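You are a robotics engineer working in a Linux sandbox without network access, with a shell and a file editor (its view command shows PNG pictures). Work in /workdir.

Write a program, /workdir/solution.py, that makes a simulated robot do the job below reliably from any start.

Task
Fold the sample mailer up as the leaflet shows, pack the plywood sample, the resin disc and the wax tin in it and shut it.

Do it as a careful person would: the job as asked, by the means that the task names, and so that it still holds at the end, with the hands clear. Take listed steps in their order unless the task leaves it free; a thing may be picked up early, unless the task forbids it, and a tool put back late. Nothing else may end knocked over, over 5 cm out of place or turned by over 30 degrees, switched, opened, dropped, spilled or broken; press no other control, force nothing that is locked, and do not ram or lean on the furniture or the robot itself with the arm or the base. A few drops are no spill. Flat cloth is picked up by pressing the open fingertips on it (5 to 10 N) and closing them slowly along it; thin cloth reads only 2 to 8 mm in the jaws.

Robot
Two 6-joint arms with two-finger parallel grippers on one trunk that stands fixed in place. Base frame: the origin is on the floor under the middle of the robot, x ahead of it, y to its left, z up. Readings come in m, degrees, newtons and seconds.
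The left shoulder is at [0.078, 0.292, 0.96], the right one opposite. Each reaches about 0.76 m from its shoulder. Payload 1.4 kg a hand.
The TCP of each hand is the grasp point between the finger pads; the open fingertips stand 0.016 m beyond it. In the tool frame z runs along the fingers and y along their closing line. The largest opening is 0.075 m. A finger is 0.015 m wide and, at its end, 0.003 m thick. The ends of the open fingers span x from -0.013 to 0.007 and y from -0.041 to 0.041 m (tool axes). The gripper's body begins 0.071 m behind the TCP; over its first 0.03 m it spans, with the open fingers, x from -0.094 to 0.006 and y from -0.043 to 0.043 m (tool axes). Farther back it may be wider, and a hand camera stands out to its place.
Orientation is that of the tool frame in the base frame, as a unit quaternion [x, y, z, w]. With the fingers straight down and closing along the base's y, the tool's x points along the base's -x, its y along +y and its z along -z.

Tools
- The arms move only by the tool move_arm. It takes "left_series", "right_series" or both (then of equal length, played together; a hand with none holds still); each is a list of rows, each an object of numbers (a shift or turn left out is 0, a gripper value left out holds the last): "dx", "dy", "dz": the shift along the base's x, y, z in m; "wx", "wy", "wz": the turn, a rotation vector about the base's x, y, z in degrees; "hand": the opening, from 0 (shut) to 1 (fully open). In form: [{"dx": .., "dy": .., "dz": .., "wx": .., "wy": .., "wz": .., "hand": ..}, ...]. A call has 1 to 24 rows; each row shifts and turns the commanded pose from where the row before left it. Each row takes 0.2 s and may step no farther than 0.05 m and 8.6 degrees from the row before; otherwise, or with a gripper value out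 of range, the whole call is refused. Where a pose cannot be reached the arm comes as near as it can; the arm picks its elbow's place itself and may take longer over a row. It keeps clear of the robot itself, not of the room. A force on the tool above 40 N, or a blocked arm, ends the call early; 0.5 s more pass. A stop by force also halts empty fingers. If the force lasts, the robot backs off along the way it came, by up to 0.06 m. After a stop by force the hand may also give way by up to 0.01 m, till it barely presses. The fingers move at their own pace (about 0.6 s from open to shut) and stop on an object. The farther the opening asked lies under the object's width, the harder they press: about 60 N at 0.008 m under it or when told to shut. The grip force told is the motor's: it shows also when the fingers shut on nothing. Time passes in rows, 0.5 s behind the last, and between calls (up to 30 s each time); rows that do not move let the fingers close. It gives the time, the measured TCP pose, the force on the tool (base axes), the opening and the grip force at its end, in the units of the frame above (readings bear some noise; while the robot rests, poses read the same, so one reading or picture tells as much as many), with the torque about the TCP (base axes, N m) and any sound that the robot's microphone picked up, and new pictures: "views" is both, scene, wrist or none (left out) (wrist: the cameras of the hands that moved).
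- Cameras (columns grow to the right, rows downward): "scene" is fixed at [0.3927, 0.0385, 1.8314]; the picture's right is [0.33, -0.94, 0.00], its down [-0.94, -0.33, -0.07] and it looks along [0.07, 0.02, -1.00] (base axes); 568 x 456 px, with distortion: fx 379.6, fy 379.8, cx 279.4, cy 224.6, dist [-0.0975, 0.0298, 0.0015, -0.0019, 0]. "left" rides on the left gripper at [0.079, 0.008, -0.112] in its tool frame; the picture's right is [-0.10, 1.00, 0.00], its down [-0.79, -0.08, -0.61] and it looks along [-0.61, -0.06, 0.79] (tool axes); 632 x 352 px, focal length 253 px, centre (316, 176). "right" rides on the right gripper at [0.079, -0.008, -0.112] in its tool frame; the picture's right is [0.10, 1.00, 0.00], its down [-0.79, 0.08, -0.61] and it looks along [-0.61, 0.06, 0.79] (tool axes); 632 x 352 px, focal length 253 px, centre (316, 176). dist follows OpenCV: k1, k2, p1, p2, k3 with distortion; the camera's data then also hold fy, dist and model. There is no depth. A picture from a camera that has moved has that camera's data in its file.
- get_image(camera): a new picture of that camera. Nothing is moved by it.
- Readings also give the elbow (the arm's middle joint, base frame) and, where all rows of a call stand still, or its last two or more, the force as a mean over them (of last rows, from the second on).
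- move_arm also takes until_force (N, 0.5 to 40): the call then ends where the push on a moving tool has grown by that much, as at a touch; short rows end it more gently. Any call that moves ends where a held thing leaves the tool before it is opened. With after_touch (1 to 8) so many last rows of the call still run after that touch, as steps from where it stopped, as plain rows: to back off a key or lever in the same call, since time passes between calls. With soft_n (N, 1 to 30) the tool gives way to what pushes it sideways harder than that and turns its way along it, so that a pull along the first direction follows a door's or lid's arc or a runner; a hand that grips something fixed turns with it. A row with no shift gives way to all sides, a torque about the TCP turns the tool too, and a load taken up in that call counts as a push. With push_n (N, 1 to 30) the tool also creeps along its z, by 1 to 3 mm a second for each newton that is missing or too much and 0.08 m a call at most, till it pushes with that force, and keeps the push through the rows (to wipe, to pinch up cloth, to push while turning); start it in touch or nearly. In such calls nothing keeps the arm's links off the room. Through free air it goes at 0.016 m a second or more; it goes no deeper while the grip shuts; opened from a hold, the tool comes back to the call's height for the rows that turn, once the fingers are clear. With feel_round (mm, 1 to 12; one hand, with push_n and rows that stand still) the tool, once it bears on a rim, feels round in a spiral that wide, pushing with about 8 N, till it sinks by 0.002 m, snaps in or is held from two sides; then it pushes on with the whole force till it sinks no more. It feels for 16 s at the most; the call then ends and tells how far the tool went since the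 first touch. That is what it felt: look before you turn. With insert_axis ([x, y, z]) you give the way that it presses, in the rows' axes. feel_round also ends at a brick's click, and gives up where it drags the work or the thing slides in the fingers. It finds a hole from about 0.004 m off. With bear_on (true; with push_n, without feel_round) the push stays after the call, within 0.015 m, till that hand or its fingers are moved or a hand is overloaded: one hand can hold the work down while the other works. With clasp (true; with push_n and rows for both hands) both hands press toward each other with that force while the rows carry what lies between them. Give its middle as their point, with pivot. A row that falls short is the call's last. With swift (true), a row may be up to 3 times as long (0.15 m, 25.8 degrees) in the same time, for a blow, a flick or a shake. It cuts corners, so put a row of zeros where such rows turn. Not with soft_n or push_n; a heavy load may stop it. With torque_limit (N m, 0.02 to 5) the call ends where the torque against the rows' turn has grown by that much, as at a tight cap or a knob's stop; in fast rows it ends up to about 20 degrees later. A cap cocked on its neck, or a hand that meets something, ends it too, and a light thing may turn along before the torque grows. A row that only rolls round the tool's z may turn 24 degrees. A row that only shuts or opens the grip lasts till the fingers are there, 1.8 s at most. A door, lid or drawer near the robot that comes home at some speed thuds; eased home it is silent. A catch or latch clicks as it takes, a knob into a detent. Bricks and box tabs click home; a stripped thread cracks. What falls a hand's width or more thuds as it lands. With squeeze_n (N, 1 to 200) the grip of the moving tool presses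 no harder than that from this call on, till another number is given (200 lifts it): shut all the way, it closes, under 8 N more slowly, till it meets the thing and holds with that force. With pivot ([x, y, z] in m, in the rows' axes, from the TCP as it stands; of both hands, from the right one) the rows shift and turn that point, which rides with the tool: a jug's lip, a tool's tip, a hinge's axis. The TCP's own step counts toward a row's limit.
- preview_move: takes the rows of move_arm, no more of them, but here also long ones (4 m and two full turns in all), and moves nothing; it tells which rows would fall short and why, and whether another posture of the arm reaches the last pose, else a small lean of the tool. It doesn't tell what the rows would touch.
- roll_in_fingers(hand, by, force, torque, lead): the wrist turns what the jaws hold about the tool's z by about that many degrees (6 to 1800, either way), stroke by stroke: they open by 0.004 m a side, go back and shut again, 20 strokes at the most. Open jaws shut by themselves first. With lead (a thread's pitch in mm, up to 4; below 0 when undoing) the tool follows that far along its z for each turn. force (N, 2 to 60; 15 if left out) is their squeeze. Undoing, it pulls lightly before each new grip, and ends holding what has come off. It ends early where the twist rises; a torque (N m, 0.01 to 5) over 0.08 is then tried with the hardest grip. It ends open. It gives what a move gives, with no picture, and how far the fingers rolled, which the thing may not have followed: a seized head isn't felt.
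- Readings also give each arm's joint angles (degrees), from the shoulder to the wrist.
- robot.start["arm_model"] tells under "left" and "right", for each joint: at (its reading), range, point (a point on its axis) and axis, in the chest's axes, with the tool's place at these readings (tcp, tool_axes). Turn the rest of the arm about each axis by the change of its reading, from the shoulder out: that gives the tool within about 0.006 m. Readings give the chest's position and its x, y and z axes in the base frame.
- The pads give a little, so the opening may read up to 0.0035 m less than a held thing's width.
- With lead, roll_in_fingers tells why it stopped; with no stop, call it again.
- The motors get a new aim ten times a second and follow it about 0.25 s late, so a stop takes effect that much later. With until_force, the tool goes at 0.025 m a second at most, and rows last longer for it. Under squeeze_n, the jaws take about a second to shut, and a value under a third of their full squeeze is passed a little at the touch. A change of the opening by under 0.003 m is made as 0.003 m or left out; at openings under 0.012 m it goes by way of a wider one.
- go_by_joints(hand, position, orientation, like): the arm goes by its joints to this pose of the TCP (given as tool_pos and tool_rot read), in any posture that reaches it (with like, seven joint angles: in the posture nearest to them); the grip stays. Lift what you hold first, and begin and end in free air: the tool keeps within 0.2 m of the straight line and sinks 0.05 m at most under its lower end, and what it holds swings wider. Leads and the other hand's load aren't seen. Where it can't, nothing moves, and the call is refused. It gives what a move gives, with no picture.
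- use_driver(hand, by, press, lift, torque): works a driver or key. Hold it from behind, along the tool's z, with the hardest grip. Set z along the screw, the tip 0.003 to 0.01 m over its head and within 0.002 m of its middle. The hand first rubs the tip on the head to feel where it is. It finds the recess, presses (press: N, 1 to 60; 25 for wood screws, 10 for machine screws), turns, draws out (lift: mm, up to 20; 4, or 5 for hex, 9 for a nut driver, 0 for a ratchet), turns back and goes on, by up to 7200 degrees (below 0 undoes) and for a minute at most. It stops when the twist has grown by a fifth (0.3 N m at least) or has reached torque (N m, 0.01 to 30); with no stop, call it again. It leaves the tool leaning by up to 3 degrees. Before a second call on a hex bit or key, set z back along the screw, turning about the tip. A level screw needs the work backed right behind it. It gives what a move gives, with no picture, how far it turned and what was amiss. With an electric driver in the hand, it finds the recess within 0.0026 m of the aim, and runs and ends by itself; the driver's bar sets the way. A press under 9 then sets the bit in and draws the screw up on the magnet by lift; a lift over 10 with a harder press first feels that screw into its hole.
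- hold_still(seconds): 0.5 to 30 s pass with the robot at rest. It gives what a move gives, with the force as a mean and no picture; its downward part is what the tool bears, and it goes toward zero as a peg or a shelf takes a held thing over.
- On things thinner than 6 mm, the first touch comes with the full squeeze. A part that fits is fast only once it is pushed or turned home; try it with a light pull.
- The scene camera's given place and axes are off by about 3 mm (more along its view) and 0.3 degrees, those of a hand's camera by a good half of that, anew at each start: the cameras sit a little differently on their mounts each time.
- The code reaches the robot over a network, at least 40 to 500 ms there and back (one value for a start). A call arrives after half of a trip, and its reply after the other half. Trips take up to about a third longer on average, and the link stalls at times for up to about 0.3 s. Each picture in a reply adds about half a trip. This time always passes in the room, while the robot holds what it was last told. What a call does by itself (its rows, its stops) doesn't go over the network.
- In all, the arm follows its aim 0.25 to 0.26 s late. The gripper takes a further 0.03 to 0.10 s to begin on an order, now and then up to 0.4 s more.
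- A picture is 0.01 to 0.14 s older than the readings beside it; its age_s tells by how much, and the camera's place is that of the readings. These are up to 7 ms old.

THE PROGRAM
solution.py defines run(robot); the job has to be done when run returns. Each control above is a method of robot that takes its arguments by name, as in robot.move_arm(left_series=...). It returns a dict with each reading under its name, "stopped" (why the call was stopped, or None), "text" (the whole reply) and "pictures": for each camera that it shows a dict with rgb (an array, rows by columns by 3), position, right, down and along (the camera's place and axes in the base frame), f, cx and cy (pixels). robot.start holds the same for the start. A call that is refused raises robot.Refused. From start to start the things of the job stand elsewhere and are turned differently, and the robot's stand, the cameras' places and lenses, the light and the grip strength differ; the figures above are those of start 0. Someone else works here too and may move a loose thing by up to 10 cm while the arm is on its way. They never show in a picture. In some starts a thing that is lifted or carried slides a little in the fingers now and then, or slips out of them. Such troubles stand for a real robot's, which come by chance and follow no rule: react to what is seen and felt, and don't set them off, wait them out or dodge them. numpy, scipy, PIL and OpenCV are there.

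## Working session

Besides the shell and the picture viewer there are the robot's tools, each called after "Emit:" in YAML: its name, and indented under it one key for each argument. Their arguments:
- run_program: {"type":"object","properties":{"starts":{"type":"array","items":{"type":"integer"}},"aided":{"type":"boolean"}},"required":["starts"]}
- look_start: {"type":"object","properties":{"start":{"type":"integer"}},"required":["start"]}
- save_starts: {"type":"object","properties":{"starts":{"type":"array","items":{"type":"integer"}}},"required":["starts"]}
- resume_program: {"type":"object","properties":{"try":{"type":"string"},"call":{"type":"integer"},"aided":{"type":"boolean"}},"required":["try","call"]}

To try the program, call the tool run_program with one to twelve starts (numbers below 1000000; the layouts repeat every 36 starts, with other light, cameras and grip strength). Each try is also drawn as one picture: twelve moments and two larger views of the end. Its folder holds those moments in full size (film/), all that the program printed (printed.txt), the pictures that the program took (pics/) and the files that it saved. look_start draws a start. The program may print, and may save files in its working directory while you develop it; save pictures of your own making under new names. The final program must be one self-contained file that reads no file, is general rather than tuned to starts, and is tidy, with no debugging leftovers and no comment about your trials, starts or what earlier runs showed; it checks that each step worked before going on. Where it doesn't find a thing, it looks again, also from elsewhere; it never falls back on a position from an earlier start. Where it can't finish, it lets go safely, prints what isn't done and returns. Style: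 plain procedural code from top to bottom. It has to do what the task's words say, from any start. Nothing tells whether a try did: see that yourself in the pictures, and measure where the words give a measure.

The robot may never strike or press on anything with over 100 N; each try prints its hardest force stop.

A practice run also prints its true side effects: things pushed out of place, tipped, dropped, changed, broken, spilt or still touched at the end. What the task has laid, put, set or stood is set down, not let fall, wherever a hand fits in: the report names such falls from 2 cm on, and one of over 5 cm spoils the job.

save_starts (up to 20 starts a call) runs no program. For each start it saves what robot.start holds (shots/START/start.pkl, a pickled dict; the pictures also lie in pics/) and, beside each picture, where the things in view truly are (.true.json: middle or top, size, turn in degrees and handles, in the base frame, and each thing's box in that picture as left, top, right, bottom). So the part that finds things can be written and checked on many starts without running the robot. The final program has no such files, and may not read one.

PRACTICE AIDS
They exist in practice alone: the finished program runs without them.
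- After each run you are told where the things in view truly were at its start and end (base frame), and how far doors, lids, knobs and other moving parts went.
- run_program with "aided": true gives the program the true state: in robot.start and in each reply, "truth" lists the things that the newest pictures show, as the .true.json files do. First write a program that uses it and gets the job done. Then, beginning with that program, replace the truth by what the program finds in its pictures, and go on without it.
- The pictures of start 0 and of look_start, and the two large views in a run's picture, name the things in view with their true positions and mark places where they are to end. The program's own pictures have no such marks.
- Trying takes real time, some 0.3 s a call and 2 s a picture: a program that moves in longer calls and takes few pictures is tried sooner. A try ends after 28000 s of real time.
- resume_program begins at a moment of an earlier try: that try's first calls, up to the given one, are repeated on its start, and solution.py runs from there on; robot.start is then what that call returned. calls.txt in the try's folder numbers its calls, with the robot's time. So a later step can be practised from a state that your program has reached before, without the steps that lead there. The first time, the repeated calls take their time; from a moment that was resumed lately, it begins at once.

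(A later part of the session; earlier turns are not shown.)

```bash
cd /workdir && cat src/f_fold.py
```

```text
# ---------------------------------------------------------------- folding

def wait(seconds):
    take(S["robot"].hold_still(seconds=seconds))


def check(crease, *names, slid=3.0):
    """Looks how a crease stands after it was bent, and where the mailer has slid to."""
    may_have_slid(slid, slid / 2.5)
    look("scene", *names, guesses=[{crease: angle} for angle in range(0, 111, 10)])
    say('check ' + crease); est()
    return folds()[crease]


def poke(hand, name, y, tool, lift, enough):
    """Gets a flat panel to stand off the table, by a push on its edge and a quick lift through the given places."""
    def pad(x, z):
        return at(hand, (x, y, z), tool, 60, -1)

    edge = 135.5 if name == "wing" else 219.0
    go(hand, pad(edge + 8, 45))
    look(hand)
    for push in (18, 20, 22, 24):
        go(hand, pad(edge + 7, 5))
        press(hand, 10, 4)
        level = tip_of(hand, -1)[2]
        go(hand, pad(edge + 6, level), pad(edge - 4, level), pad(edge - push, level - 1.2), speed=40)
        say(f'push {push} level {level:.1f}', hand, finger=-1)
        go(hand, *[pad(x - push, z + level) for x, z in lift], speed=250)
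        wait(2)
        say('up', hand, finger=-1)
        go(hand, pad(edge, lift[-1][1]), pad(edge + 12, 45))
        expect({hand + " " + name: 16}, 12)
        if name == "top":
            expect({hand + " outer": 2, hand + " inner": 2}, 3)
        may_have_slid(1.5, 0.7)
        look(hand)
        say('free', hand, finger=-1); est()
        if free_edge(hand, "wing" if name == "wing" else "inner", edge)[2] > enough:
            return
    raise Trouble(f"the {hand} {name} did not come up")


def free_edge(hand, panel, x):
    """Where the point of a panel is now that lay at this x when flat."""
    r, shift = panel_frames(own_folds(hand))["right " + panel]
    return r @ [x, 160 if panel == "wing" else 0, 0] + shift


def lid_tool(angle):
    return held(*[np.interp(angle, [0, 40, 75, 110, 146], values) for values in
                  ([65, 62, 85, 130, 170], [52, 52, 48, 42, 35], [-25, -27, -10, 10, 20])])


def lift_by_wing(hand, crease, angle):
    """Slides a finger under the raised wing to its root, and bends the blank up about a crease that is held down."""
    tool = held(80, 54, -12)

    def root(lift, x=80):
        return at(hand, turn([lift, 0, 0]) @ [x, 165 - crease, 0] + [0, crease, 0], tool)

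    go(hand, at(hand, (150, 165, 60), tool), at(hand, (146, 165, 5), tool))
    go(hand, at(hand, (89, 165, 5), tool), speed=60)
    say('wedged', hand)
    go(hand, root(5, 84), *map(root, np.linspace(12, angle, 7)), speed=120)
    wait(3)
    snap('scene'); say('lifted', hand)
    go(hand, *map(root, np.linspace(angle, 22, 6)[1:]))
    go(hand, root(18, 150))


def own_folds(hand, **changes):
    """The creases' angles with this hand's end of the box taken as the right one."""
    angles = {name.replace(hand, "right"): angle for name, angle in folds().items() if OTHER[hand] not in name}
    return {**angles, **{name if name in PANELS else "right " + name.replace("_", " "): angle
                         for name, angle in changes.items()}}


def ear_tool(name, angle):
    if name == "front ear":
        return held(45, 33, -10)
    return held(*[np.interp(angle, [0, 45, 90, 120, 155], values) for values in
                  ([45, 45, 45, 48, 55], [43, 41, 42, 42, 42], [-15, -18, -55, -80, -92])])


def fold_ear(hand, name):
    """Sweeps an ear round till it nearly lies on its wall, so that it springs back to square."""
    def pose(angle, gap=0.0):
        return against(hand, "right " + name, (122, -64 if name == "front ear" else 66),
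                       own_folds(hand, **{name: angle}), ear_tool(name, angle), gap)

    r, _ = mailer_frame()
    outward = r @ [-SIDE[hand], 0, 0]
    start = folds()[hand + " " + name]
    go(hand, shifted(pose(start, 10), 50 * outward + [0, 0, 50]), pose(start, 10))
    say('before', hand)
    follow(hand, map(pose, (25, 50, 75, 100, 122, 142, 157, 160)))
    wait(3)
    say('held', hand)
    go(hand, *[pose(angle, 4) for angle in (135, 110, 85, 65)])
    go(hand, shifted(pose(65, 4), 50 * outward + [0, 0, 50]))
    expect({hand + " " + name: 92}, 8)


def push_front(hand, angles, seconds):
    """Bends the front wall in through these angles."""
    tool = held(180, 38, 0)

    def pose(angle, gap=0.0):
        spot = (38, -46.5 - np.interp(angle, [28, 60, 90], [26, 38, 47]))
        return against(hand, "front", spot, own_folds(hand, front=angle), tool, gap, level=True)

    start = folds()["front"]
    go(hand, shifted(pose(start, 12), [0, 0, 50]), pose(start, 12))
    follow(hand, map(pose, angles), mailer_frame()[0] @ [0, 12 if start < 50 else 3, 0])
    wait(seconds)
    say('held', hand)
    go(hand, *[pose(angle, 4) for angle in (130, 110, 90, 70) if angle < angles[-1]])
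    go(hand, at(hand, (100, -100, 90), tool))
    expect({"front": 81}, 4)


def push_back(hand, angles, seconds):
    """Bends the back wall in through these angles, by a push on the far corner of the flap."""
    def pose(angle, gap=0.0):
        bent = np.interp(angle, [start, start + 20], [0, 10 if start < 55 else 4])
        return against(hand, "flap", (64, 215), own_folds(hand, back=angle, lid=bent), lid_tool(angle), gap)

    start, outward = folds()["back"], mailer_frame()[0] @ [-SIDE[hand], 0, 0]
    go(hand, at(hand, (200, 60, 150), lid_tool(start)), shifted(pose(start, 14), 100 * outward), pose(start, 14))
    follow(hand, map(pose, angles))
    wait(seconds)
    say('held', hand)
    go(hand, *[pose(angle, 4) for angle in (125, 105, 85, 65) if angle < angles[-1]])
    go(hand, shifted(pose(65, 4), 110 * outward))
    expect({"back": 79, "lid": 2}, 4)


def tilted(tilt, lean=30):
    """Jaws across a side wall, the hand tilted outward, and leaning to the front to keep clear of the lid."""
    return turn([0, tilt, 0]) @ held(90, lean, -90)


def crease_side(hand):
    """Stands a side's inner wall up by a push on its edge, and bends it far back, so that it stays square."""
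    def pad(x, z, tilt):
        return at(hand, (x, -20, z), tilted(tilt, 26), 70, -1)

    poke(hand, "top", -20, tilted(6, 26), [(210, 30), (197, 62)], 9)
    x, _, z = free_edge(hand, "inner", 219)
    z = max(6, z - 8)
    go(hand, pad(x + 12, z, 20), pad(x - 3, z, 20))
    go(hand, pad(194, max(z, 26), 20), pad(181, 46, 20), pad(163, 56, 22))
    snap('scene'); say('up', hand, finger=-1)
    go(hand, pad(147, 47, 28), pad(129, 41, 32), pad(113, 31, 35), pad(107, 20, 35))
    wait(3)
    snap('scene'); say('over', hand, finger=-1)
    go(hand, pad(125, 36, 35), pad(150, 48, 28), pad(180, 45, 10))
    expect({hand + " top": 88, hand + " inner": 5, hand + " outer": 2}, 6)


def raise_side(hand):
    """Lifts the outer wall by the standing inner wall, so that it stays off the table."""
    def grip(outer, opening=0.0):
        tilt = -0.1 * outer
        tip = 98.2 + 58 * cos(outer) + 36 * sin(tilt), -14, 1.3 + 58 * sin(outer) + 36 * cos(tilt)
        return at(hand, tip, tilted(tilt), opening)

    go(hand, grip(0, 44))
    go(hand, grip(0), squeeze_n=30)
    say('gripped', hand)
    go(hand, *map(grip, (15, 30, 45, 60, 76)))
    wait(2)
    snap('scene'); say('raised', hand)
    go(hand, *map(grip, (60, 45)))
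    go(hand, grip(45, 50), squeeze_n=200)
    go(hand, at(hand, (135, -15, 125), tilted(0), 46), at(hand, (190, -15, 120), tilted(25), 46))
    expect({hand + " outer": 42, hand + " top": 66, hand + " inner": 0}, 8)


def roll_side(hand):
    """Takes the side's top between the jaws, rolls it over the ears and squeezes the tab into its slot."""
    def jaws(x, z, tilt, opening):
        return at(hand, (x, np.interp(z, [10, 38], [0, -8]) if tilt < 10 else -8 - tilt / 6, z),
                  tilted(tilt, 32 - tilt / 7), opening, -1)

    def across(x, opening, z=12):
        return at(hand, (x, 0, z), tilted(0, 32), opening)

    go(hand, jaws(215, 50, 52, 54), jaws(176, 18, 52, 54), jaws(150, 15, 52, 54))
    snap('scene'); say('before', hand, finger=-1)
    if not follow(hand, [jaws(*values) for values in (
            (134, 28, 52, 54), (115, 43, 52, 54), (100, 48, 50, 54), (99, 48, 38, 54), (100, 44, 20, 52),
            (102, 38, 2, 48), (103, 24, 0, 44), (103, 12, 0, 40))]):
        raise Trouble('blocked')
    go(hand, across(89, 30))
    snap('scene'); say('narrowed', hand)
    go(hand, across(89, 0), squeeze_n=200)
    snap('scene'); say('squeezed', hand)
    seat(hand)


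def seat(hand):
    def across(x, opening, z=12):
        return at(hand, (x, 0, z), tilted(0, 32), opening)

    clicks = S["clicks"]
    go(hand, across(94, 0))
    wall = tip_of(hand)[0]
    for _ in range(4):
        go(hand, across(wall, 18), across(wall, 18, 26))
        go(hand, across(wall, 0, 26), squeeze_n=2)
        tab(hand, 'light')
        go(hand, across(wall, 0, 11), speed=15)
        tab(hand, 'dragged')
        go(hand, across(wall, 18))
        tab(hand, 'open')
        if S["clicks"] > clicks:
            break
    go(hand, across(wall, 30), squeeze_n=200)
    go(hand, at(hand, (wall, -7, 78), tilted(0), 30), at(hand, (wall - 2, -7, 78), tilted(0)))
    go(hand, at(hand, (wall - 2, -7, 64), tilted(0)))
    press(hand, 10, 4)
    snap('scene'); say('pressed', hand)
    go(hand, at(hand, (wall, -10, 90), tilted(0)), at(hand, (170, -10, 110), tilted(15)))
    expect({hand + " " + name: 90 for name in ("outer", "top", "inner")}, 3)
    expect({hand + " " + name: 90 for name in ("front ear", "back ear")}, 1)
    expect({"front": 88, "back": 87}, 2)


def lift_walls(holder, worker):
    """Gives the front and back creases a first bend, lifting the blank by a wing of the lid."""
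    pressing, poking = held(120, 24, -45), held(90, 22, -77)
    move(220, **{holder: way_to(holder, at(holder, (90, 90, 110), pressing, 60), 110),
                 worker: way_to(worker, at(worker, (170, 130, 100), poking, 60), 110)})
    look("scene", holder, worker)
    hold(holder, (58, 128), pressing)
    poke(worker, "wing", 166, poking, [(130, 22), (121, 36)], 20)
    for crease, y, spot, tool, angle, enough in (("front", -46.5, (-10, -59), held(175, 16, -40), 74, 22),
                                                 ("back", 46.5, (45, 20), held(180, 34, -15), 82, 30)):
        for more in (0, 6, 10):
            go(holder, shifted(aimed(holder), [0, 0, 50]), at(holder, (50, 20, 90), tool))
            hold(holder, spot, tool, 20)
            may_have_slid(2, 1)
            look(worker)
            lift_by_wing(worker, y, angle + more)
            go(holder, shifted(aimed(holder), [0, 0, 12]), speed=15)
            move(**{holder: [shifted(aimed(holder), [0, 0, 50])], worker: [at(worker, (190, 90, 120), held(85, 30, -12))]})
            expect({crease: enough + 9, worker + " wing": 32}, 6)
            if check(crease, holder, worker, slid=10 if crease == "front" else 4) > enough:
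                break
        else:
            raise Trouble(f"the {crease} wall does not lift")


def make_room():
    """Shoves a blank that lies too near the chest away from it, by the front edges of both side walls."""
    tool = held(70, 14, 60)
    for _ in range(3):
        if S["x"][0] > WORK_X - 16:
            return
        way = mailer_frame()[0] @ [0, WORK_X - S["x"][0] + 14, 0]
        move(**{hand: way_to(hand, at(hand, (190, -60, 7), tool), 100) for hand in HANDS})
        for hand in HANDS:
            press(hand, 8, 3)
        move(60, **{hand: [shifted(aimed(hand), way - [0, 0, 2])] for hand in HANDS})
        move(**{hand: [shifted(aimed(hand), [-10, 0, 100])] for hand in HANDS})
        S["x"][0] = WORK_X - 3
        check("front", *HANDS, slid=10)


def stand_walls(holder, worker):
    """Bends the front wall and then the back wall far in, so that they spring back upright."""
    make_room()
    move(**{holder: [at(holder, (150, 0, 100), held(160, 30, 0))], worker: [at(worker, (190, -20, 110), held(130, 33, 0))]})
    for _ in range(3):
        hold(holder, (45, 22), held(180, 30, 0), 30)
        go(worker, at(worker, (110, -112, 90), held(180, 36, 0)))
        may_have_slid(2, 1)
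        look(worker)
        start = folds()["front"]
        push_front(worker, [start + 6, *[a for a in (48, 62, 77, 92, 107, 122, 136, 148, 150) if a > start + 10]], 4)
        let_go(holder, 70)
        if check("front", worker) > 70:
            break
    else:
        raise Trouble("the front wall does not stand")
    for _ in range(3):
        go(worker, at(worker, (200, -20, 120), held(130, 36, 0)))
        go(holder, at(holder, (110, 0, 110), held(135, 30, -5)), at(holder, (150, 15, 90), held(90, 30, -5)))
        hold(holder, (150, 25), held(90, 30, -5), 28)
        start = folds()["back"]
        push_back(worker, [start + 10, *[a for a in (70, 90, 108, 124, 136, 142) if a > start + 15]], 4)
        let_go(holder, 70)
        if check("back", holder) > 70:
            return
    raise Trouble("the back wall does not stand")


def hold_bottom(holder, worker):
    """Presses the box down from inside, at the end that is not worked on."""
    tool = held(90, 31, -65)
    move(**{holder: [at(holder, (190, -20, 110), tool)], worker: [at(worker, (200, 0, 110), held(60, 35, -10))]})
    may_have_slid(2, 1)
    look("scene", holder, worker)
    go(holder, at(holder, (60, -8, 105), tool))
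    hold(holder, (48, -2), tool, 25)
    may_have_slid(1, 0.5)


def leave_bottom(holder):
    tool = held(90, 31, -65)
    go(holder, at(holder, (50, -4, 30), tool), at(holder, (60, -10, 105), tool), at(holder, (190, -20, 110), tool))


def fold_ears(worker):
    hold_bottom(OTHER[worker], worker)
    for name in ("back ear", "front ear"):
        for _ in range(3):
            fold_ear(worker, name)
            expect({wall: folds()[wall] for wall in ("front", "back")}, 4)
            if check(worker + " " + name, worker, slid=1) > 72:
                break
        else:
            raise Trouble(f"the {worker} {name} does not stay in")
    go(worker, at(worker, (200, 0, 110), held(60, 35, -10)))
    leave_bottom(OTHER[worker])


def square_walls(worker):
    """Nudges the front and back walls upright again, so that the ears lie where the side walls will come."""
    push_back(worker, (78, 88), 0.5)
    go(worker, at(worker, (200, 0, 130), held(120, 38, 0)), at(worker, (130, -90, 90), held(180, 38, 0)))
    push_front(worker, (82, 89), 0.5)
    go(worker, at(worker, (200, -40, 110), held(130, 20, 0)))


def lock_side(worker, first):
    hold_bottom(OTHER[worker], worker)
    if first:
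        square_walls(worker)
        say('squared'); est()
    crease_side(worker)
    snap('scene'); say('creased')
    raise_side(worker)
    snap('scene'); say('raised')
    roll_side(worker)
    leave_bottom(OTHER[worker])
    may_have_slid(4, 1.5)
    expect({worker + " wing": 0}, 8)
    look("scene", *HANDS)
    say('locked'); est()
```

```bash
cd /workdir && cat src/h_shut.py src/z_debug.py build.sh mock.py; ls; ls runs | tail -20
```

```text
# ---------------------------------------------------------------- shutting

def grip_front(hand, x=48, lean=14, force=24):
    """Takes the front wall between the jaws and presses the box on the table."""
    tool = held(180, lean, 0)
    go(hand, at(hand, (x + 15, -60, 100), tool, 30), at(hand, (x + 8, -47.5, 72), tool, 30),
       at(hand, (x, -47.5, 38), tool, 30))
    go(hand, at(hand, (x, -47.5, 38), tool))
    press(hand, force, 5)
    say('front gripped', hand)


def free_front(hand):
    go(hand, shifted(aimed(hand), [0, 0, true_arm(hand)[0][2] - aimed(hand)[0][2]]))
    go(hand, (*aimed(hand)[:2], 30))
    let_go(hand, 55)


def fold_wing(hand):
    """Sweeps a wing forward with one finger, till the jaws can pinch it against the lid."""
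    tool = held(180, 55, 0)
    r, shift = panel_frames(folds())["lid"]
    _, lid, z = r @ [0, 156, CARD / 2] + shift

    def front_pad(x, y):
        return at(hand, (x, lid + y, z), tool, max(0, 14 - y), 1)

    go(hand, at(hand, (175, 20, 130), held(160, 50, 0)), at(hand, (160, lid + 30, z), held(165, 55, 0)), front_pad(117, 30))
    say('behind', hand, finger=1)
    follow(hand, [front_pad(*place) for place in ((117, -5), (113, -22), (102, -34), (86, -39), (70, -36), (60, -28))])
    go(hand, at(hand, (58, lid - 4, z), tool, 42))
    go(hand, at(hand, (58, lid - 4, z), tool, 10))
    wait(3)
    snap('scene'); say('pinched', hand)
    go(hand, at(hand, (58, lid - 4, z), tool, 42))
    go(hand, front_pad(66, -36), front_pad(110, -40), at(hand, (165, 0, 130), held(160, 50, 0), 54))
    expect({hand + " wing": 98}, 8)


def on_lid(panel, y, lid, flap, x=0.0, depth=0.0):
    """Where a point of the lid or the flap is at these angles; depth counts from the outer face inward."""
    r, shift = panel_frames({"back": np.interp(lid, [-6, 0, 9], [85, 89, 91]), "lid": lid, "flap": flap})[panel]
    return r @ [x, y, depth] + shift


def bend_flap(hand):
    """Grips the flap by its corner and turns it forward, while the lid is kept from coming along."""
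    def grip(lid, flap, opening=0.0, out=0.0):
        tip = on_lid("flap", 219 + 0.5 * out, lid, flap, 58 + 0.87 * out, CARD / 2)
        return at(hand, tip, turn([lid + flap - 2, 0, 0]) @ held(180, 58, 0), opening)

    lid = folds()["lid"]
    go(hand, at(hand, (150, 20, 190), held(165, 50, 0), 40), grip(lid, 0, 40, 50), grip(lid, 0, 40))
    go(hand, grip(lid, 0))
    say('flap gripped', hand)
    follow(hand, [grip(*angles) for angles in ((-3, 20), (-7, 42), (-11, 62), (-14, 82))])
    wait(3)
    snap('scene'); say('flap bent', hand)
    go(hand, grip(-12, 64), grip(-4, 48))
    go(hand, grip(-4, 48, 24))
    go(hand, grip(-4, 48, 24, 60))
    expect({"lid": -3, "flap": 47}, 6)


def shut_lid(hand):
    """Pinches the flap's crease between the fingertips, leads the flap in behind the front wall and presses."""
    def tool(pitch):
        return turn([pitch, 0, 0]) @ held(180, 10, 0)

    def pinch(lid, flap, pitch, slack, gap=0.0):
        opening = min(52, 35 * sin(flap) / cos(lid - pitch) + 2 + slack) if flap > 90 else 52
        return at(hand, on_lid("flap", 194.3 + 35, lid, flap, 22, -gap), tool(pitch), opening, 1)

    def push(lid, pitch, opening):
        return at(hand, on_lid("lid", 166, lid, 90, 22), tool(pitch), opening, -1)

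    lid, flap = folds()["lid"], folds()["flap"]
    go(hand, at(hand, (110, 40, 200), held(170, 35, -45), 52), pinch(lid, flap, 14, 0, 14))
    follow(hand, [pinch(*values) for values in (
        (lid, flap, 12, 0), (4, 62, 10, 0), (8, 82, 8, 0), (10, 100, 6, 12), (11, 114, 5, 7), (13, 126, 5, 0),
        (24, 126, 12, 0), (35, 126, 19, 0), (45, 126, 25, 0), (54, 126, 30, 0), (62, 124, 33, 0))], speed=80)
    go(hand, push(68, 15, 44), push(74, 0, 50), speed=80)
    snap('scene'); say('in', hand)
    go(hand, push(82, 0, 50), push(88, 0, 50), speed=60)
    snap('scene'); say('down', hand)
    press(hand, 15, 4)
    wait(3)
    snap('scene'); say('pressed', hand)
    let_go(hand, 50)


def close_box():
    for holder, worker in (HANDS[::-1], HANDS):
        move(**{hand: [at(hand, (165, -40, 130), held(160, 30, 0), 30)] for hand in HANDS})
        may_have_slid(2, 1)
        look("scene", *HANDS)
        grip_front(holder)
        fold_wing(worker)
        check(worker + " wing", worker)
        if holder == "right":
            free_front(holder)
    bend_flap(worker)
    free_front(holder)
    go(holder, at(holder, (190, -40, 130), held(150, 30, 0), 60))
    check("flap", *HANDS, slid=4)
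    checkpoint()
    shut_lid(worker)
    snap('scene'); say('shut')
# ==== development only
import pickle, copy, time, os
np.set_printoptions(precision=1, suppress=True, linewidth=220)
LOG=[]; MOVES=[]; T0=time.time()
SHORT={'front wall':'front','back wall':'back','lid':'lid','tuck flap':'flap'}
for _h in HANDS:
    SHORT.update({_h+' '+a:_h+' '+b for a,b in (('front ear','front ear'),('back ear','back ear'),('lid wing','wing'),('outer wall','outer'),('wall top','top'),('inner wall','inner'))})
def abbr(n): return ''.join(w[0] for w in n.split()).upper() if ' ' in n else n
def truth_of(r):
    T={t['name']:t for t in (r.get('truth') or [])}
    return T,{SHORT[k[14:]]:t['now'] for k,t in T.items() if k[14:] in SHORT}
def say(tag,*hands,**kw):
    r=S['reply']; T,A=truth_of(r); m=T.get('sample mailer')
    print(f"#{S.get('n',0)} {r['time']:.0f}s/{time.time()-T0:.0f} {tag}",*[f"{h[0].upper()} {tip_of(h,kw.get('finger',0))} F{np.array(r[h+'_force'])} o{r[h+'_opening']*1000:.0f}" for h in hands],
          ' '.join(f"{abbr(k)}={A[k]:.1f}" for k in CREASES if k in A and abs(A[k])>=0.3), (f"M{np.array(m['centre'])*1000} {m['yaw']:.0f} t{m['tilt']}" if m else ''),flush=True)
def est(tag=''):
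    sd=np.sqrt(np.diag(S['cov']))[FOLDS]
    print('   est',tag,S['x'][POSE],' '.join(f"{abbr(k)}={a:.0f}~{s:.0f}" for (k,a),s in zip(folds().items(),sd) if abs(a)>=2),flush=True)
_take=take
def take(reply):
    S['n']=S.get('n',0)+1
    extra=[x for x in reply['text'].split('\n') if x and not x.startswith(('left_','right_','time','chest','stops so far')) and 'joints allow' not in x]
    if any('as much as was asked' in x for x in extra): pass
    elif extra or reply['stopped']: print('   !!',S['n'],[x[:260] for x in extra] or reply['stopped'],flush=True)
    MOVES.append((S['n'],copy.deepcopy(S['sent']),{k:v for k,v in reply.items() if k!='pictures'},S['x'].copy()))
    return _take(reply)
_use=use_picture
def use_picture(name,picture):
    before=(S['x'].copy(),S['cov'].copy(),dict(S['grey']))
    share=_use(name,picture)
    LOG.append(dict(n=S['n'],name=name,picture=picture,reply={k:v for k,v in S['reply'].items() if k!='pictures'},before=before,x=S['x'].copy(),share=share))
    if share<0.7: print('   pic',S['n'],name,round(share,2))
    return share
def shoot(name):
    r=S['robot'].get_image(camera=name); picture=r['pictures'][name]; S['n']=S.get('n',0)+1
    if 'truth' in r: S['reply']=dict(S['reply'],truth=r['truth'])
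    LOG.append(dict(n=S['n'],name=name,picture=picture,reply={k:v for k,v in S['reply'].items() if k!='pictures'},x=S['x'].copy(),shot=True,grey=dict(S['grey'])))
    return view_of(name,picture)
def things():
    T=truth_of(S['reply'])[0]
    print('   true',*[f"{n[:3]} {np.array(T[n]['centre'])*1000} y{T[n]['yaw']:.0f} t{T[n].get('tilt')}" for n in SIZE if n in T],'| est',*[f"{n[:3]} {p}" for n,p in S['items'].items()],flush=True)
_look=look
def look(*names,**k):
    S['n']=S.get('n',0)+len(names); return _look(*names,**k)
def checkpoint():
    pickle.dump({k:v for k,v in S.items() if k!='robot'},open(f"state_{S['n']}.pkl",'wb')); print('   checkpoint',S['n'],flush=True)
def restore(robot,path):
    S.update(pickle.load(open(path,'rb'))); S['robot']=robot; S['reply']=dict(S['reply'],**{k:v for k,v in robot.start.items() if k!='pictures'}) if 'left_tool_pos' in robot.start else S['reply']
def aided_start(robot):
    start_state(); S.update(robot=robot,reply=robot.start,pictures={},n=0)
    S['sent']={h:(*read_pose(h),75.0) for h in HANDS}
    m=truth_of(robot.start)[0]['sample mailer']
    for j,v in enumerate([m['centre'][0]*1000,m['centre'][1]*1000,m['yaw']]): reset(j,v,0.6)
def snap(*names):
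    for n in names:
        r=S['robot'].get_image(camera=n); S['n']+=1
        if 'truth' in r: S['reply']=dict(S['reply'],truth=r['truth'])
def run(robot):
    try: experiment(robot)
    finally: pickle.dump(LOG,open('log.pkl','wb')); pickle.dump(MOVES,open('moves.pkl','wb'))
def sync():
    """aided: take mailer pose and folds from the truth"""
    T,A=truth_of(S['reply']); m=T.get('sample mailer')
    if m:
        for j,v in enumerate([m['centre'][0]*1000,m['centre'][1]*1000,m['yaw']]): reset(j,v,0.6)
    expect(A,0.5)
def rewind(robot,run,state,n):
    """state of an earlier checkpoint, with the commands and estimate of call n of that run"""
    restore(robot,f'/workdir/runs/{state}')
    m=[m for m in pickle.load(open(f'/workdir/runs/{run}/moves.pkl','rb')) if m[0]<=n][-1]
    S['sent'],S['x'],S['n']=m[1],m[3],n
    if 'left_tool_pos' not in robot.start or robot.start['time']==0: S['reply']=m[2]
def tab(hand,tag):
    snap('scene'); A=truth_of(S['reply'])[1]; o,t,i=[A.get(hand+' '+k,np.nan) for k in('outer','top','inner')]; r=S['reply']
    print(f"#{S['n']} {tag} O={o:.1f} T={t:.1f} I={i:.1f} tab x={98.2+58*cos(o)+6.9*cos(o+t)+59.2*cos(o+t+i):.2f} z={1.3+58*sin(o)+6.9*sin(o+t)+59.2*sin(o+t+i):.2f} open {r[hand+'_opening']*1000:.1f} grip {r[hand+'_grip_force']:.0f} F{np.array(r[hand+'_force'])} tip {tip_of(hand)}",flush=True)
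def full(hand,tag,cams=('scene','left','right')):
    A={}
    for c in cams: snap(c); A.update(truth_of(S['reply'])[1])
    o,t,i=[A.get(hand+' '+k,np.nan) for k in('outer','top','inner')]; r=S['reply']
    print(f"#{S['n']} {tag} O={o:.1f} T={t:.1f} I={i:.1f} x={98.2+58*cos(o)+6.9*cos(o+t)+59.2*cos(o+t+i):.1f} fr={A.get('front',np.nan):.1f} bk={A.get('back',np.nan):.1f}",*[f"| {h[0]} {tip_of(h)} F{np.array(r[h+'_force'])} o{r[h+'_opening']*1000:.1f} g{r[h+'_grip_force']:.0f}" for h in (hand,OTHER[hand])],flush=True)
#!/bin/bash
# build.sh exp.py : development build
cd /workdir; cat src/[a-y]_*.py src/z_debug.py $1 > solution.py; python3 -m py_compile solution.py && date
# mock.py [x y yaw] : runs solution.py on a kinematic robot; tells reach, chest, table, hand-hand and (with -p) panel gaps
import sys,os,pickle,numpy as np,traceback
args=[a for a in sys.argv[1:] if not a.startswith('-') or a[1].isdigit()]; PAN='-p' in sys.argv; VERB='-v' in sys.argv
pose=[float(a) for a in args[:3]] if args else [393,75,-89]
os.makedirs('/tmp/mock',exist_ok=True); os.chdir('/tmp/mock')
exec(open('/workdir/solution.py').read())
_c=open('/workdir/chk.py').read(); exec(_c[_c.index('from scipy.spatial'):_c.index('def place(')])
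class Mock:
    class Refused(Exception): pass
    def __init__(s):
        s.start=pickle.load(open('/workdir/shots/15/start.pkl','rb')); s.t=0; s.n=0; s.f=dict(left=0,right=0)
        s.start['truth']=[dict(name='sample mailer',centre=[pose[0]/1000,pose[1]/1000,.741],yaw=pose[2],tilt=0)]
        s.p={h:[np.array(s.start[h+'_tool_pos'])*1000,Rotation.from_quat(s.start[h+'_tool_rot']).as_matrix(),75.] for h in HANDS}
    def reply(s,stopped=None):
        r=dict(s.start,time=s.t,stopped=stopped,text='',pictures={})
        for h,(p,t,o) in s.p.items():
            low=min((p+t@(TIP+[0,f*o/2,0]))[2] for f in(1,-1))-TABLE; s.f[h]=max(0,2-low)*5; p=p+[0,0,max(0,2-low)]
            r.update({h+'_force':[0,0,s.f[h]],h+'_tool_pos':p/1000,h+'_tool_rot':Rotation.from_matrix(t).as_quat(),h+'_opening':o/1000,h+'_joint angles':np.insert(inverse(h,p,t),2,0)})
        return r
    def move_arm(s,**k):
        ser={h:k[h+'_series'] for h in HANDS if h+'_series' in k}; n=max(map(len,ser.values())); assert 1<=n<=24
        s.t+=.6; worst={}; stop=None
        def note(key,v,lim):
            if v<lim: worst[key]=min(worst.get(key,99),round(v))
        for i in range(n):
            s.t+=.2
            for h,rows in ser.items():
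                r=rows[i]; d=np.array([r.get(a,0) for a in('dx','dy','dz')])*1000; w=np.array([r.get(a,0) for a in('wx','wy','wz')],float)
                assert np.linalg.norm(d)<=50.01 and np.linalg.norm(w)<=8.6,(d,w)
                P=s.p[h]; P[0]=P[0]+d; P[1]=turn(w)@P[1]; P[2]=r.get('hand',P[2]/75)*75
                low=min((P[0]+P[1]@(TIP+[0,f*P[2]/2,0]))[2] for f in(1,-1))-TABLE
                if 'until_force' in k and low<0: P[0][2]-=low; stop='touch'
                if 'push_n' in k and low<15: P[0][2]-=low-3
                q=inverse(h,P[0],P[1]); m=np.minimum(q-RANGE[:,0],RANGE[:,1]-q); note(f'{h[0]} j{m.argmin()+1}',m.min(),10)
                if not QUIET and (i%2==0 or i==n-1):
                    c=chest_gap(h,P); note(f'{h[0]} chest {c[1]}',c[0],32); c=table_gap(h,P); note(f'{h[0]} table {c[1]}',c[0],12)
                    if PAN:
                        for kk,v in panel_gaps(h,P,{**folds(),**LIVE},4).items(): note(f'{h[0]} {kk}',v,4)
            if not QUIET and (i%2==0 or i==n-1):
                if apart(balls('left',s.p['left']),balls('right',s.p['right']))<45:
                    g=hands_gap(s.p['left'],s.p['right']); note(f'hands {g[1]}-{g[2]}',g[0],28)
            if stop: break
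        for key in [k for k,v in worst.items() if k.endswith('/finger') and v>=-1 and any(w in k for w in ('bottom',))]: del worst[key]
        if worst and not QUIET:
            st=[f"{f.name}:{f.lineno}" for f in traceback.extract_stack() if f.filename=='<string>' and f.name not in('move','go','run','<lambda>','follow','travel','hold','let_go')][-2:]
            for kk,v in worst.items(): WARN.setdefault(st[0].split(':')[0]+'>'+st[-1] if len(st)>1 and not st[-1].startswith('press') else st[0],{}).setdefault(kk,[]).append(v)
        return s.reply(stop)
    def hold_still(s,seconds): s.t+=seconds; return s.reply()
    def get_image(s,camera): s.t+=.3; return dict(s.reply(),pictures=s.start['pictures'])
LIVE={}; QUIET=False; WARN={}
_against=against; _expect=expect; _follow=follow; FOLLOWING=[0]
def against(hand,panel,spot,angles,*a,**k):
    if FOLLOWING[0]: LIVE.clear(); LIVE.update({n.replace('right',hand):v for n,v in angles.items()})
    return _against(hand,panel,spot,angles,*a,**k)
def follow(*a,**k):
    FOLLOWING[0]=1; r=_follow(*a,**k); FOLLOWING[0]=0; LIVE.clear(); return r
def use_picture(name,picture): return 1.0
best_guess=lambda *a:False
shoot=lambda name:None
things=tab=lambda *a:None
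def find_item(item,view,near=None,reach=0,level=0): return 0.9,(S['items'][item] if level<10 else np.array([*near[:2],S['x'][2]]))
holds=lambda item:True
if not VERB: say=est=lambda *a,**k:None
checkpoint=lambda:None
_press=press
def press(hand,*a,**k):
    if tip_of(hand)[2]<30: _press(hand,*a,**k)
_free_edge=free_edge
def free_edge(*a):
    p=_free_edge(*a); p[2]=max(p[2],21); return p
_take2=take
def take(reply):
    S["clicks"]+=1; return _take2(reply)
m=Mock(); begin(m); S['x'][POSE]=pose; S['edge']=210; S['leaflet']=np.zeros((len(XS),len(YS)),np.uint8)
S['items']={PLY:np.array([380,-410,90.]),DISC:np.array([280,-410,90.]),TIN:np.array([300,410,90.])}
for h in HANDS: m.p[h]=list(aside(h)); S['sent'][h]=aside(h)
S['reply']=m.reply()
sel=[int(c) for a in sys.argv if a.startswith('-s') for c in a[2:]]
_ma=m.move_arm
for k,stage in enumerate(STAGES):
    if k==0: continue
    QUIET=bool(sel) and k not in sel
    if not QUIET: print('stage',k)
    stage()
    for w,d in WARN.items(): print('  ',w,{kk:min(v) for kk,v in d.items()})
    WARN.clear()
    if sel and k>=max(sel): break
print('mock ok, sim time',round(m.t))
__pycache__
build.sh
chk.py
d1.py
d10.py
d11.py
d2.py
d3.py
d4.py
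d5.py
d6.py
d7.py
d8.py
d9.py
dev.py
exp.py
exp_close.py
f.sh
fit0.py
fit1.py
geo.py
k1.py
k2.py
k3.py
k4.py
k5.py
k6.py
k7.py
k8.py
lib0.py
mock.py
mont.py
opt.py
pics
runs
shots
slide_draft.py
solution.py
src
start0
t1.py
t2.py
t3.py
t4.py
t5.py
t6.py
t7.py
t8.py
t9.py
top.py
util.py
v
053_start15
054_start15
055_start15
056_start15
057_start15
058_start15
059_start0
059_start16
059_start20
059_start35
060_start0
060_start15
060_start16
060_start20
060_start27
060_start35
061_start0
062_start0
063_start0
064_start0
```

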